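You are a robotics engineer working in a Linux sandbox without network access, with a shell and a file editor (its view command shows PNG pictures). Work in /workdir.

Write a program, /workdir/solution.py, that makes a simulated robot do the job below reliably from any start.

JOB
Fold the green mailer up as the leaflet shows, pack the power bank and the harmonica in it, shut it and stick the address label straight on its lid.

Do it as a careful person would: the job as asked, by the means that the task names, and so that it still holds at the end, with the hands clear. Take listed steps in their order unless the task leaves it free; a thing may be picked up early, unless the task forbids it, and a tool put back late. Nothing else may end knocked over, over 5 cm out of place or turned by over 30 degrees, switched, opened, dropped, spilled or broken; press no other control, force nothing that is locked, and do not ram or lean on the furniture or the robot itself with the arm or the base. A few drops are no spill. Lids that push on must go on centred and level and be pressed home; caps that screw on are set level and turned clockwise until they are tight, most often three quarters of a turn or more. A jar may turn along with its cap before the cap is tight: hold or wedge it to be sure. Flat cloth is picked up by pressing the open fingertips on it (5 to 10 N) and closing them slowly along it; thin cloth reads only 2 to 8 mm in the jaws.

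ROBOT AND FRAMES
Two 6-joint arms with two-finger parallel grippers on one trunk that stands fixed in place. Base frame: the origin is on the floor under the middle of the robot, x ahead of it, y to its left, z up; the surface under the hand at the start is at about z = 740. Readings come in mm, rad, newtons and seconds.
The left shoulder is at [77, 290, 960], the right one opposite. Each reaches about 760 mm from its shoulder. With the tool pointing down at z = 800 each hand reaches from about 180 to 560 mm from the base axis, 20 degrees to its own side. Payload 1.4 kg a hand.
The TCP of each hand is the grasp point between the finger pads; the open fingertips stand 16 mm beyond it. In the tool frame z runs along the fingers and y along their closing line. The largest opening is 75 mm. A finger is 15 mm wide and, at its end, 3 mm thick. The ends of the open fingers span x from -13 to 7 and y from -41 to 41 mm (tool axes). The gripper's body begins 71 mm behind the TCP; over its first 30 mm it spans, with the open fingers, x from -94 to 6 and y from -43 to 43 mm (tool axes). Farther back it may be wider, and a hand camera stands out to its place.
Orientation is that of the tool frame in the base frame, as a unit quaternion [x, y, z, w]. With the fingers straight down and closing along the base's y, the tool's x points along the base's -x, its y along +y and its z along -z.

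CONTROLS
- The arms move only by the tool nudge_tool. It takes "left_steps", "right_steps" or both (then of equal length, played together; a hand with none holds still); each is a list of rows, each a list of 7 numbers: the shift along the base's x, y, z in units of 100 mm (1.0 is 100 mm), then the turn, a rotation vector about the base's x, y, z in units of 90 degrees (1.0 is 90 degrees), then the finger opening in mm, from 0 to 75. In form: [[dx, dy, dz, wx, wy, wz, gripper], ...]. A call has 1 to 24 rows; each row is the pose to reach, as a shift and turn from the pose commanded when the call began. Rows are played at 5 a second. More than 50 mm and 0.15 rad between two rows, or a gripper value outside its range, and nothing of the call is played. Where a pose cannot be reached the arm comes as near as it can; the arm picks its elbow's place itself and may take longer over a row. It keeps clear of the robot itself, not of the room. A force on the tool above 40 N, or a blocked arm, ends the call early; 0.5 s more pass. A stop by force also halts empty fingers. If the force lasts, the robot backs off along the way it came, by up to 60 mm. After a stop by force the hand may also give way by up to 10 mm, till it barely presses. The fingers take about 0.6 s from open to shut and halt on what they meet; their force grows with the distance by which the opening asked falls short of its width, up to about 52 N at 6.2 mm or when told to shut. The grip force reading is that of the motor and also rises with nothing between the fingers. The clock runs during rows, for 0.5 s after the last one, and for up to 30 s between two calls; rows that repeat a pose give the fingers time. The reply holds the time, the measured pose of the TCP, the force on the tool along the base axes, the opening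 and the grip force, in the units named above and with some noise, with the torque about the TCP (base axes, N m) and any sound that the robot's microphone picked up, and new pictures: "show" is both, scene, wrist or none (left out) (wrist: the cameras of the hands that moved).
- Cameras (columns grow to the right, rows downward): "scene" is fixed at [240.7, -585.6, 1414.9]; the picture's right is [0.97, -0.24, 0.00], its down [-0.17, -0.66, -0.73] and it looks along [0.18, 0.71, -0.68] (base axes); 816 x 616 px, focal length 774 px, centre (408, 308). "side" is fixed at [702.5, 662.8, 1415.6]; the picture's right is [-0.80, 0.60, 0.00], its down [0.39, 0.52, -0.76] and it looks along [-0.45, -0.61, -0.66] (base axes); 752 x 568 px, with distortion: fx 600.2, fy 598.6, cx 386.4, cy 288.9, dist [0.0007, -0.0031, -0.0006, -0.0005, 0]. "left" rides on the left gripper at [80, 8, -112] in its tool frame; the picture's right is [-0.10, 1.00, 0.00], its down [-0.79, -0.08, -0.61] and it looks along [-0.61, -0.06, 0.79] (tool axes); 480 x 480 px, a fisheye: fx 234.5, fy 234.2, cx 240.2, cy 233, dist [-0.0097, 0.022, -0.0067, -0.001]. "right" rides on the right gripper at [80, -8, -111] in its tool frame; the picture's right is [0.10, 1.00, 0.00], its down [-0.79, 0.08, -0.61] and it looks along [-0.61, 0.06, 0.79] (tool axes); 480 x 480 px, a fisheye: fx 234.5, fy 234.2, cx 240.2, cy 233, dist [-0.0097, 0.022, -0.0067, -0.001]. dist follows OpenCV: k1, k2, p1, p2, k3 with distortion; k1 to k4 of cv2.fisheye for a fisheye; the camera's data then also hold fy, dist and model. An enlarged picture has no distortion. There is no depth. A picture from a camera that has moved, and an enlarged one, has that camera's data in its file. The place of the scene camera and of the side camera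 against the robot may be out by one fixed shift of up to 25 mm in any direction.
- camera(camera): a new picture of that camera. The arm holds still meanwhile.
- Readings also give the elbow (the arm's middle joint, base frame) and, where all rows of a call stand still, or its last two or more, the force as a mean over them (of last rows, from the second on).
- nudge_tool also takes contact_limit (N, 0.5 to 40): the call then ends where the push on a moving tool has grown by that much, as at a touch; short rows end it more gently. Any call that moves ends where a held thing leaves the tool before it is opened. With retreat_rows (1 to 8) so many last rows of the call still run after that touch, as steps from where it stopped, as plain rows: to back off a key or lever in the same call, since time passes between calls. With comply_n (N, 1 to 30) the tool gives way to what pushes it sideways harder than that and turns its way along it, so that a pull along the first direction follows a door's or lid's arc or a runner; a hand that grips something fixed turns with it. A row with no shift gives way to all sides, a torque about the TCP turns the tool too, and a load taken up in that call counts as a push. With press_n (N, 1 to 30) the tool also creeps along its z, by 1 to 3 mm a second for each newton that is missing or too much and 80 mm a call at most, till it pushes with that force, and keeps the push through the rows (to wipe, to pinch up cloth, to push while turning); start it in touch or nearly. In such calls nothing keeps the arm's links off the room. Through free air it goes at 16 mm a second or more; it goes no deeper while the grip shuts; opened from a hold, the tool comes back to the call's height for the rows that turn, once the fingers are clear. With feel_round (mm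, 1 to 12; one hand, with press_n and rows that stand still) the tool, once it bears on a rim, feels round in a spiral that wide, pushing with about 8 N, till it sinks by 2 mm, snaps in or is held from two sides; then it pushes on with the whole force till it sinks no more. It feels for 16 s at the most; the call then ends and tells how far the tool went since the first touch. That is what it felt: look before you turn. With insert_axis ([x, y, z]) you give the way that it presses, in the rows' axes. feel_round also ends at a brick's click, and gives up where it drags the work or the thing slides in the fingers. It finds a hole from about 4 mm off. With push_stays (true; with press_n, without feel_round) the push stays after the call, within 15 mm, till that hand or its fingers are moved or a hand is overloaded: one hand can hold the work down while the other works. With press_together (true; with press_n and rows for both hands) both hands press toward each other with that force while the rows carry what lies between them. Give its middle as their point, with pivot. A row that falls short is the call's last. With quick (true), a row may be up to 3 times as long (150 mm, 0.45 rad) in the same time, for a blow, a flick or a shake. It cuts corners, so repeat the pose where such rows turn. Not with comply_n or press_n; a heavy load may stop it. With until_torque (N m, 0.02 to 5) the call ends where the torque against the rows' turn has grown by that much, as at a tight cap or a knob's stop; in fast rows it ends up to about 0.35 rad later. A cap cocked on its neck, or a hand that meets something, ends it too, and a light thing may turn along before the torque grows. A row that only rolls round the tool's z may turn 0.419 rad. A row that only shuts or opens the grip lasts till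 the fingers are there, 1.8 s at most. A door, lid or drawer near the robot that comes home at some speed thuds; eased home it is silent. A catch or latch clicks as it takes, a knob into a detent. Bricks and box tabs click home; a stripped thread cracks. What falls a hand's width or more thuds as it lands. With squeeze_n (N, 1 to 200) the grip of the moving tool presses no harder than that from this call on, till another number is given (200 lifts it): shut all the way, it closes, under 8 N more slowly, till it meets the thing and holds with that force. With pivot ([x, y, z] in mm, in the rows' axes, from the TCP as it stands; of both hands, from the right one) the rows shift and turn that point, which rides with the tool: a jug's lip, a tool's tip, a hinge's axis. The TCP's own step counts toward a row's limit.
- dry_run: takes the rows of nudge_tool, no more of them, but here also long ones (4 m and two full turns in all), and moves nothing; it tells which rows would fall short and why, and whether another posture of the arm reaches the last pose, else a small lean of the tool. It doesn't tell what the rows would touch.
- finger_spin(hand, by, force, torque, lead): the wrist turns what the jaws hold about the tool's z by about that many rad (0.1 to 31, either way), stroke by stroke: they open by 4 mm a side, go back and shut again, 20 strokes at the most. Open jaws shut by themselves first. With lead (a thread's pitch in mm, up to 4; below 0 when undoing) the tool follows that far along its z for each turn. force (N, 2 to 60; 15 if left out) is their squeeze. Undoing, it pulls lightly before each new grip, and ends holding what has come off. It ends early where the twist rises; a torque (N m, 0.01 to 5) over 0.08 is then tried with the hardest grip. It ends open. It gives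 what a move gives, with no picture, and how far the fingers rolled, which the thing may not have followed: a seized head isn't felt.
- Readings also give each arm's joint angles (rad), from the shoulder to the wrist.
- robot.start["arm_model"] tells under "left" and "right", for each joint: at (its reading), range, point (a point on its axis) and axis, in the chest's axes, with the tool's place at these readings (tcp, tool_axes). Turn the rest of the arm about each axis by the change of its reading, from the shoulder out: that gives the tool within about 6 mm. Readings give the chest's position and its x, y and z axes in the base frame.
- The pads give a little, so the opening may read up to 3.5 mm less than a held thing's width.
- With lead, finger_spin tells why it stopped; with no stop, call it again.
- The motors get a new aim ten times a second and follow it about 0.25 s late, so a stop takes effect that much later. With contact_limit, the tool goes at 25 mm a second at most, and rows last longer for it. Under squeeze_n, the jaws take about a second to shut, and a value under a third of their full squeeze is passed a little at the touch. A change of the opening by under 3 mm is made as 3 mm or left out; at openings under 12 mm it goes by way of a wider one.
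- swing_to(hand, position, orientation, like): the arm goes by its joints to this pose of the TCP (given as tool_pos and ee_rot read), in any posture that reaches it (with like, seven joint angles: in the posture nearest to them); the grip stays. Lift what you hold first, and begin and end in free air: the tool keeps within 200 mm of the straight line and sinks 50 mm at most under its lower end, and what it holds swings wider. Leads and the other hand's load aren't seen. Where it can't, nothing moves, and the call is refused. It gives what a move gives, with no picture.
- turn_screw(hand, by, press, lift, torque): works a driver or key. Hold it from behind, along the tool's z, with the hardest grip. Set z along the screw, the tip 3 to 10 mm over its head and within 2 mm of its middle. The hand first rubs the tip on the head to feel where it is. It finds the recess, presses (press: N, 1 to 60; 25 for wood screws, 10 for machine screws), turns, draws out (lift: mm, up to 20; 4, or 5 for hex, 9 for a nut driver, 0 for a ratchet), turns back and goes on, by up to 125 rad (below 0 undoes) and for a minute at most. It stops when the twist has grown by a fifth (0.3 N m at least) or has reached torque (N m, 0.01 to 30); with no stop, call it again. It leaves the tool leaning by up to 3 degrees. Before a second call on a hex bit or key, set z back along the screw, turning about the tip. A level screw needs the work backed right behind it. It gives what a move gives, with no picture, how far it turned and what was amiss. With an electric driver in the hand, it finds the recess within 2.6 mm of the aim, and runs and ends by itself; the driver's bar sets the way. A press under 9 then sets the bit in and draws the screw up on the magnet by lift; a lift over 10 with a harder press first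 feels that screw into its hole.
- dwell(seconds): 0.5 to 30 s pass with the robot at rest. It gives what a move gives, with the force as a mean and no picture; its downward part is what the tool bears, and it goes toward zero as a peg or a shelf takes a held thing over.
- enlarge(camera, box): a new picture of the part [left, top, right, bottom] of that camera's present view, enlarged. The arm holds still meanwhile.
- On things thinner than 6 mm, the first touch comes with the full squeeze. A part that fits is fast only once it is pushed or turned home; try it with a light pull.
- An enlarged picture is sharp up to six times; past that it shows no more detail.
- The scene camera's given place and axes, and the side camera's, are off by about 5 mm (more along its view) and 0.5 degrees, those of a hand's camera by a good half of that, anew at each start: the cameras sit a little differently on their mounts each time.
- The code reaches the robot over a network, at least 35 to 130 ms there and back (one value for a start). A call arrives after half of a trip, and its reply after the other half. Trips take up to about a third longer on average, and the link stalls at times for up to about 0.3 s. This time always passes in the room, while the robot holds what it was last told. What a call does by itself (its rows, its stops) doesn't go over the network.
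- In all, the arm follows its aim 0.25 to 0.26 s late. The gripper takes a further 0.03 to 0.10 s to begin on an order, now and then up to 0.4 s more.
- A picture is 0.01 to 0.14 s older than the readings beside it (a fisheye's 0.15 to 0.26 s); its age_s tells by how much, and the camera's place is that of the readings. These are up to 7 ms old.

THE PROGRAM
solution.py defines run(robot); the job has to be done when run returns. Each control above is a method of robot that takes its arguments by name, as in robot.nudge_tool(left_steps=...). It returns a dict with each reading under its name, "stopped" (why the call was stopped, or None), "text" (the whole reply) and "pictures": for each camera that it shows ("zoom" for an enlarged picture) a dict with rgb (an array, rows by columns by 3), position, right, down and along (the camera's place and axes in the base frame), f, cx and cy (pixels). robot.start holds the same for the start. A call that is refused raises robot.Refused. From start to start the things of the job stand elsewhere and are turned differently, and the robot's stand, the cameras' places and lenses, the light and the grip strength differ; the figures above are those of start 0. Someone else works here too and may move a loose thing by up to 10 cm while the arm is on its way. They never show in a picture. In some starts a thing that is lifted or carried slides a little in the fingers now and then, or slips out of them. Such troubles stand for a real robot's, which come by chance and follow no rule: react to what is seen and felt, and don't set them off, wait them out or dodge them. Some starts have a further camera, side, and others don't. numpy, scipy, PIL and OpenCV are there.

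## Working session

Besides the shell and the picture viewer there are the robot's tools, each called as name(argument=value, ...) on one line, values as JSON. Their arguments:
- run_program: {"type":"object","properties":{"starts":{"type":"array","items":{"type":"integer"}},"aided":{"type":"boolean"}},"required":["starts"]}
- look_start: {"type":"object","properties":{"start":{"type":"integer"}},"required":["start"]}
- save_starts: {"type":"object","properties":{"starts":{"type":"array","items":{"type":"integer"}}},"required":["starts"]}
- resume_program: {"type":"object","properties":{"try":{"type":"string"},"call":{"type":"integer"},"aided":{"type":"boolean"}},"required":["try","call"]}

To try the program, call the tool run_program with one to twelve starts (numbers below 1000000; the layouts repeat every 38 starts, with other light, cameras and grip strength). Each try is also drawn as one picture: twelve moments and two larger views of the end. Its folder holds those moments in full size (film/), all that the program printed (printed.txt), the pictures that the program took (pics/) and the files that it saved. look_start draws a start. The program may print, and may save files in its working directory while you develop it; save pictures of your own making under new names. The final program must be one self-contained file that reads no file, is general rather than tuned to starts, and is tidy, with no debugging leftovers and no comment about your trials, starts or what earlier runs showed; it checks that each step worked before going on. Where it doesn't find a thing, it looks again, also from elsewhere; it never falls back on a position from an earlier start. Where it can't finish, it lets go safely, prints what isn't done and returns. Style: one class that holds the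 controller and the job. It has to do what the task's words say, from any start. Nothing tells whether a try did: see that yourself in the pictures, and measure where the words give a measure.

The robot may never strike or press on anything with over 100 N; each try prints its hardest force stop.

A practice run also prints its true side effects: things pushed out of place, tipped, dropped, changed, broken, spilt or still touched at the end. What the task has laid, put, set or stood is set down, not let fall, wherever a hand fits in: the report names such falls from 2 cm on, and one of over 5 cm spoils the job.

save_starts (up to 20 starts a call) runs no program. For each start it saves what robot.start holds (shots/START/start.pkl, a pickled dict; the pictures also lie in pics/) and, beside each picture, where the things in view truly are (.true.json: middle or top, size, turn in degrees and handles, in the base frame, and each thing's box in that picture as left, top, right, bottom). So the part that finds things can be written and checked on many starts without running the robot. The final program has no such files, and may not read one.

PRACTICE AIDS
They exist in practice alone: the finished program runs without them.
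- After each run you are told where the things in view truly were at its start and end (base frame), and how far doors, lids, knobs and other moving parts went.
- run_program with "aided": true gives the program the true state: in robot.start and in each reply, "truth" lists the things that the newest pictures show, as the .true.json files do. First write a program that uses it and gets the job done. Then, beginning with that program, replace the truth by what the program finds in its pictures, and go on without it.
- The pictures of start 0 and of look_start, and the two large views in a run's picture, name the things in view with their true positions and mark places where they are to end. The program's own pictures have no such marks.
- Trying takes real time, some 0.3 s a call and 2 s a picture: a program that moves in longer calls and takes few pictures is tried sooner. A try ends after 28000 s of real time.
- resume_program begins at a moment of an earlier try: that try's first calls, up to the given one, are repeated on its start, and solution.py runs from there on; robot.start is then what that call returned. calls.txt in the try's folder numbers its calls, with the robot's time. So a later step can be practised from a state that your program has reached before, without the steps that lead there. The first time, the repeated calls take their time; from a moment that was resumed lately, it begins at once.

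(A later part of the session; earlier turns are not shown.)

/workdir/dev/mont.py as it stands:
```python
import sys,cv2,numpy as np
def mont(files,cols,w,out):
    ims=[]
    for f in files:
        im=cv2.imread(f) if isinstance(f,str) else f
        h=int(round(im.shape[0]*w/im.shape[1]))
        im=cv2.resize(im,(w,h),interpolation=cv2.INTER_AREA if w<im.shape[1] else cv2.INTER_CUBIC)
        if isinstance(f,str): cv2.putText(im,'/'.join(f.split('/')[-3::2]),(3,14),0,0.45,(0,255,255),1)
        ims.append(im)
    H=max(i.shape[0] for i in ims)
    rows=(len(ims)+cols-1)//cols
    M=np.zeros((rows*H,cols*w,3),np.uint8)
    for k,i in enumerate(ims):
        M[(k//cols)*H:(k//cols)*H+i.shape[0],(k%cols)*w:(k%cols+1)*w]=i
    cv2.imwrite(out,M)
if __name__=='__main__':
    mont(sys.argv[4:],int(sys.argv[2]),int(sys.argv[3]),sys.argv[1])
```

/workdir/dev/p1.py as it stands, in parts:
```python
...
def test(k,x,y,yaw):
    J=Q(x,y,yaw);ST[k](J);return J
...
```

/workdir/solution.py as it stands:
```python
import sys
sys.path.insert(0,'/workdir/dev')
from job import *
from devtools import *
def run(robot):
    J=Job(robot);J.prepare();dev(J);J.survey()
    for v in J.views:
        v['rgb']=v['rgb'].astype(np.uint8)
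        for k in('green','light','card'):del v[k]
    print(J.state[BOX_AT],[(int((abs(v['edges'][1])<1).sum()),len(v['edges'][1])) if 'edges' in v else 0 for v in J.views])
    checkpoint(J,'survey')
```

View /workdir/view/a.png

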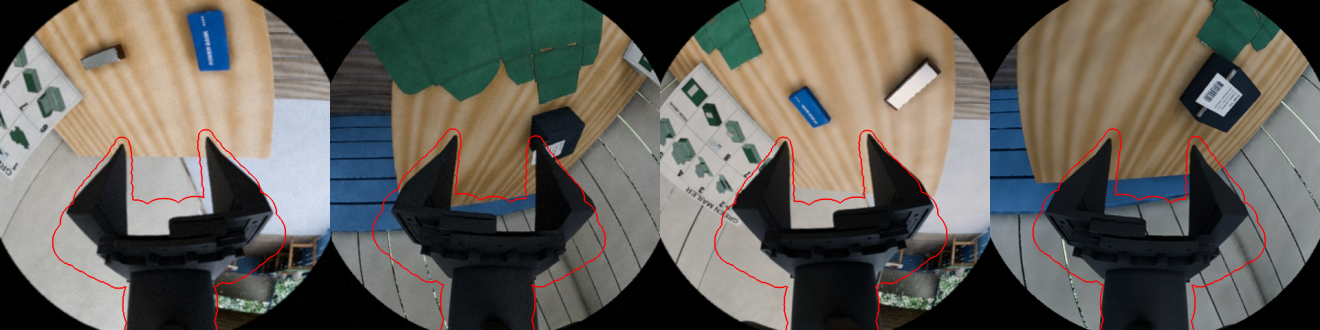

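```bash
cd /workdir/dev; python3 - <<'E'
from p1 import *
ims=[]
for k in range(5):
    J=test(k,420,0,-90);B=np.vstack(J.balls);low=B[:,2]-B[:,3];im=np.full((200,220,3),255,np.uint8)
    for lim,c in((200,(230,230,230)),(80,(120,200,255)),(22,(0,0,255))):
        for b in B[low<lim]:cv2.circle(im,(int(110+b[0]/4),int(110-b[1]/4)),int(b[3]/4),c,-1)
    im=cv2.resize(im,None,fx=2,fy=2,interpolation=0)
    for p in PANELS.values():cv2.polylines(im,[np.int32(p[3]*[.5,-.5]+220)],True,(0,120,0))
    for t in range(-400,401,100):cv2.line(im,(220+t//2,0),(220+t//2,8),0);cv2.line(im,(0,220+t//2),(8,220+t//2),0)
    ims.append(im);e=B[:,1]+B[:,3]/0.88-B[:,2]*0.53;print(k,e.max(),B[e.argmax()])
from mont import mont
mont(ims,3,440,'/workdir/view/a.png')
E
```

```text
0 250.15462440209512 [-242.6  259.7   39.4   10.0]
1 197.51449512996672 [240.0 242.5 106.3  10.0]
2 63.04305880499611 [-268.2  121.7  160.0   23.0]
3 63.043058804996164 [268.2 121.7 160.0  23.0]
4 84.18084165255505 [-81.7 147.1 140.1  10.0]
```

View /workdir/view/a.png

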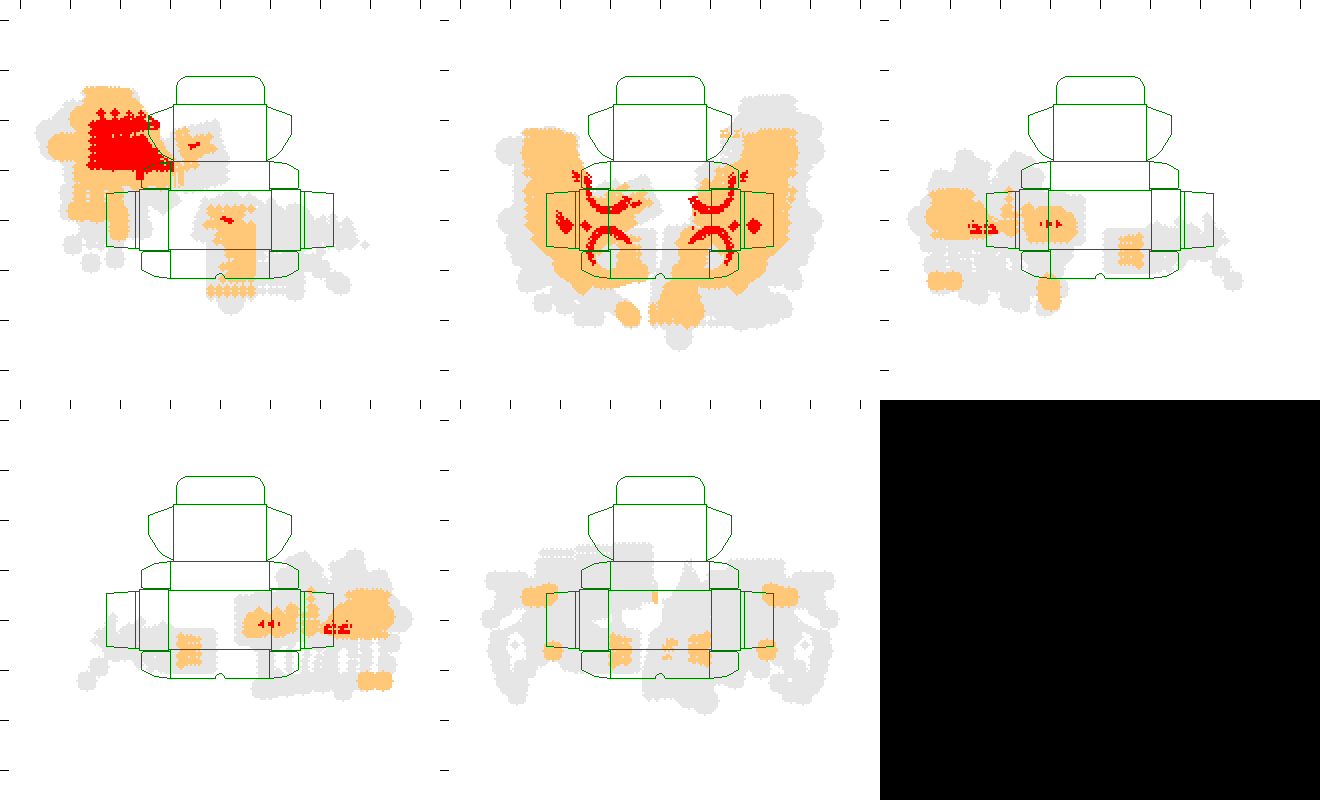

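```bash
cd /workdir; python3 - <<'E'
import glob,sys,cv2
sys.path.insert(0,'dev')
from mont import mont
F=[]
for r in('049','050','054','058','059','061'):
    f=sorted(glob.glob(f'runs/{r}_start29/pics/*_left.png')+glob.glob(f'runs/{r}_start29/pics/*_right.png'))
    f=[x for x in f if '/000_' not in x];print(r,len(f));F+=[f[0],f[-1]] if len(f)>1 else f
mont(F[:10],5,320,'view/a.png')
E
cat runs/011_start29/solution.py | head -40
```

```text
049 5
050 3
054 9
058 6
059 6
061 1
import sys,pickle,copy
sys.path.insert(0,'/workdir/dev')
from core import *
from devtools import *
def run(robot):
    J=MailerJob(robot);dev(J);fixed(J,29)
    b=truth(robot.start)['green mailer'];J.state[BOX_AT]=[*b['centre'][:2],b['yaw']]
    J.spread[56:59,56:59]=np.diag([.1,.1,.01])
    park={'left':hold_at([280,330,950],170),'right':hold_at([280,-330,950],-170)}
    for h,s in(('left',1),('right',-1)):
        J.swing(h,park[h])
    for h,s in(('right',-1),('left',1)):
        for k,(x,y,z,hd,lx,ly,g) in enumerate([(400,60,880,170,0,0,75),(450,40,800,110,-20,10,75),(380,-20,790,200,-10,25,75),(520,20,800,150,-30,10,40),(330,100,790,90,10,-10,0),(350,120,800,200,10,0,0),(430,-60,790,130,-25,25,75)]):
            try: J.move(h,hold_at([x,s*y,z],s*hd,lx,s*ly),opening=g,rest=2)
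            except Unfinished as e: print(e);continue
            v=J.look(h);p0=J.tip(h)
            n=J.absorb(v,(30,20,12,8,5,3,2.5,2.5) if k==0 else (10,6,3,2.5))
            print(h,n,'corr',J.tip(h)[:3,3]-p0[:3,3])
        J.move(h,hold_at([380,s*100,900],s*170),park[h])
    checkpoint(J,'cal')
    # drag to canonical
    h='left';B=J.box();G=frame([410,10,740],turn(-90*DEG*UP))
    H=lambda z:hold_at([0,0,z],-90,-15*0,0)
    J.move(h,B@H(60),B@H(12),opening=70);J.move(h,B@H(3),step=4,push=-6*UP);print(where(J,h));show(J)
    J.move(h,G@H(3),step=4,push=-6*UP);print(where(J,h));show(J)
    J.move(h,G@H(50),step=10,rest=2);show(J)
    J.spread[56:59,56:59]+=np.diag([10,10,5])**2;J.state[BOX_AT]=[410,10,-90]
    print(J.absorb(J.look(h),(20,12,8,5,3,2.5)),J.state[BOX_AT])
    checkpoint(J,'can')
```

View /workdir/view/a.png

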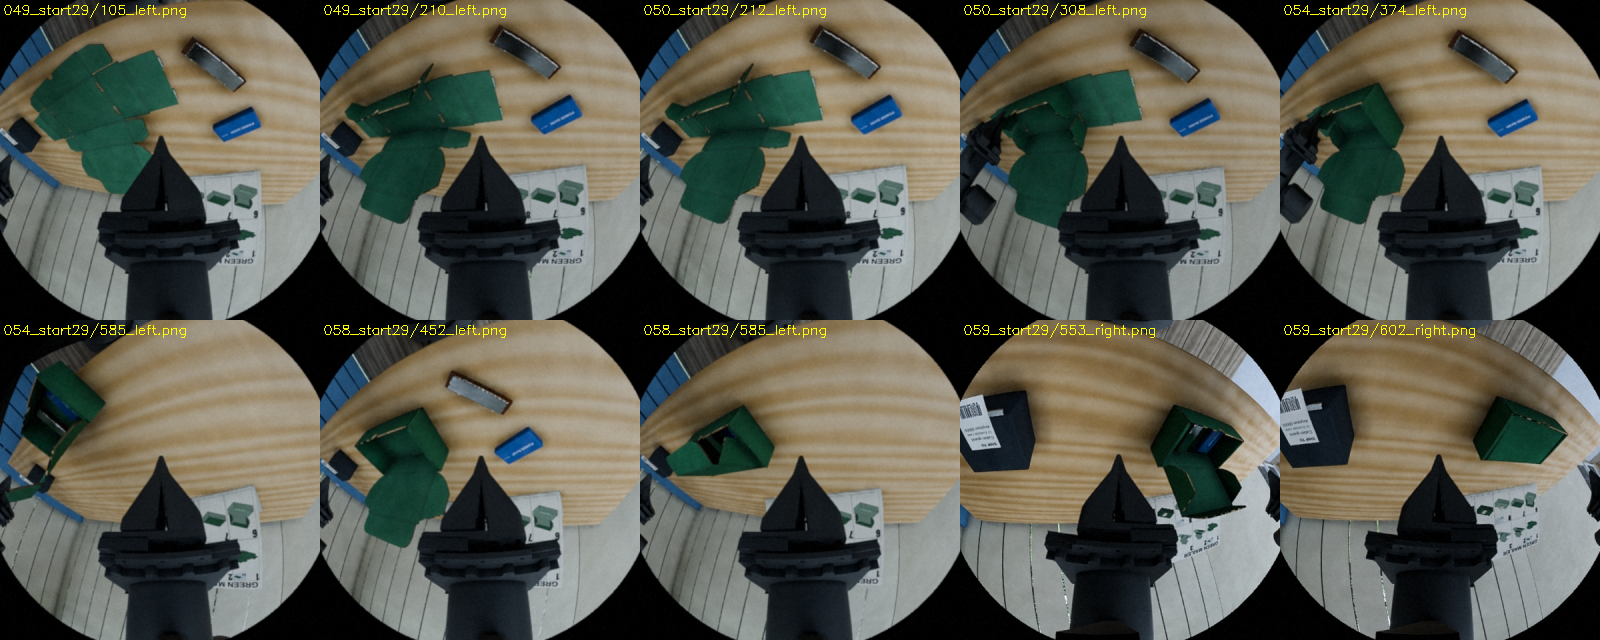

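```bash
cd /workdir/dev; python3 - <<'E'
from p1 import *
for k,rs in((0,[(-275,-80,95,225),(-320,-275,0,270),(-320,-150,225,270),(-320,-230,-10,90),(-355,-320,110,180)]),(1,[(226,250,-110,185),(250,285,-110,185),(150,265,185,250),(-226,226,-220,-120),(160,226,60,185),(160,226,-150,-60)]),(2,[(-268,-230,-35,5),(-300,-270,-40,68),(-355,-300,-40,68),(-345,-275,-140,-105)]),(4,[(200,280,-75,70)])):
    B=np.vstack(test(k,420,0,-90).balls)
    print(k,[(r,round((B[:,2]-B[:,3])[(B[:,0]>r[0]-5)&(B[:,0]<r[1]+5)&(B[:,1]>r[2])&(B[:,1]<r[3])].min())) for r in rs])
E
cat l1.py l2.py; cat ../runs/060_start29/solution.py
```

```text
0 [((-275, -80, 95, 225), 0), ((-320, -275, 0, 270), 53), ((-320, -150, 225, 270), 23), ((-320, -230, -10, 90), 41), ((-355, -320, 110, 180), 76)]
1 [((226, 250, -110, 185), 29), ((250, 285, -110, 185), 36), ((150, 265, 185, 250), 81), ((-226, 226, -220, -120), 36), ((160, 226, 60, 185), 15), ((160, 226, -150, -60), 38)]
2 [((-268, -230, -35, 5), 5), ((-300, -270, -40, 68), 23), ((-355, -300, -40, 68), 32), ((-345, -275, -140, -105), 72)]
4 [((200, 280, -75, 70), 64)]
from mock import *
import json,glob
J=Mock();h='right'
print(np.round(J.model[h]['range']/DEG))
def labels():
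    out={}
    for s in range(38):
        for f in glob.glob(f'/workdir/shots/{s}/pics/*.true.json'):
            for t in json.load(open(f))['things']:
                if t['name']=='address label':out[s]=(*t['centre'][:2],t['yaw'])
    return out
def pinch(L,beta,psi,flip,y=-30,x=0,z=0):
    R=turn([-beta*DEG,0,0])@turn(psi*DEG*UP)@np.array([[1,0,0],[0,0,1],[0,-1,0]])@turn(np.pi*flip*UP)
    return L@frame([x,y,z],R)
def margin(p,h='right'):
    best=None
    q,miss=J.motors_for(h,p,np.r_[0,.3,1.9,0,1.57,0])
    lim=J.model[h]['range'];m=np.minimum(q-lim[:,0],lim[:,1]-q).min()/DEG
    b=J.arm_balls(h,q,16);g=block_gaps(J.blocks(h)[0],b)[0].min();t=(b[:,2]-b[:,3]).min()-TABLE
    return min(m-3,g,t-5) if miss<3 else -miss
if __name__=='__main__':
  Ls=labels()
  for beta in (20,35,50):
    for flip in (0,1):
        print('beta',beta,'flip',flip)
        for psi in (-90,-60,-30,0,30,45,60,75,90):
            ok=[s for s,(x,y,yaw) in Ls.items() if margin(pinch(frame([x,y,815],turn(yaw*DEG*UP)),beta,psi,flip))<0]
            bx=[round(margin(pinch(frame([x,y,808],turn(-90*DEG*UP)),beta,psi,flip,x=20))) for x,y in((390,-80),(390,0),(390,70),(390,150),(450,0))]
            print('  psi',psi,'bad',len(ok),ok if len(ok)<12 else '',bx)
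from l1 import *
Ls=labels();Ls[18]=(420,-560,-100)
def info(p):
    q,miss=J.motors_for(h,p,J.motors_for(h,hold_at(p[:3,3]+[0,0,60],180),J.joints[h])[0]);return np.round(q/DEG),round(miss)
for s,(x,y,yaw) in sorted(Ls.items()):
    L=frame([x,y,815],turn(yaw*DEG*UP));out=[]
    for flip in (0,1):
        for psi in (-30,-15,0,15,30):
            ok=[b for b in (20,30,40,50,60,70) if margin(pinch(L,b,psi,flip))>0]
            out.append(f'{ok[0]}-{ok[-1]}' if ok else '  .  ')
        out.append('|')
    print(f'{s:2d} {x:.0f} {y:.0f} {yaw:4.0f}',*out,*(info(pinch(L,40,0,0)) if s in(4,19,25,31,2) else ()))
import sys
sys.path.insert(0,'/workdir/dev')
from job import *
from devtools import *
def run(robot):
    J=devjob('/workdir/runs/059_start29/ck_l.pkl')(robot);J.obstacles={}
    J.look('left');J.sync('shut');h='right'
    def lab(tag):
        t=truth(J.robot.last).get('address label');print(tag,J.robot.n,t and {k:v for k,v in t.items() if k not in('name','box')},J.reply['right_opening'],J.reply['right_contact_force'])
    def shot(tag,p,size=130):
        handsnap(J,'right',p,size);lab(tag);handsnap(J,'left',p,size)
    L=frame([359,-351,815],turn(-85*DEG*UP))
    J.move(h,hold_at([330,-330,900],180),opening=60);J.look(h);lab('above')
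    J.move('left',hold_at([380,-140,850],90,0,55),opening=70)
    p=J.label_pinch(L,50,0,z=1)
    J.move(h,frame(UP*20)@p@frame([0,0,-50]),opening=38);J.move(h,p@frame([0,0,-30]));J.settle(h,1)
    shot('before',L[:3,3])
    J.move(h,p@frame([0,0,1]),step=8);J.settle(h,1);shot('in',L[:3,3])
    J.play({h:[(p@frame([0,0,z]),o,None) for z,o in((1,30),(1,24),(0,16),(-2,8),(-3,0),(-3,0),(-3,0))]},False);shot('shut',L[:3,3])
    for s in (25,50,80):
        J.move(h,frame(L[:3,:3]@[0,.36*s,.77*s])@p@frame([0,0,-3]),step=4,free=False);shot('peel',L[:3,3]+[0,0,20])
    checkpoint(J,'m')
    B=J.box()@frame([20,0,58.5])
    q=J.label_pinch(B,50,0,y=-3,z=80)
    J.move(h,frame(UP*30)@J.goal[h],free=False)
    J.move('left',J.at('left',(170,0,110),-90,55,0))
    J.move(h,frame(UP*20)@q,q,free=False);J.settle(h);shot('over',B[:3,3]+[0,0,40],160)
    checkpoint(J,'n')
```

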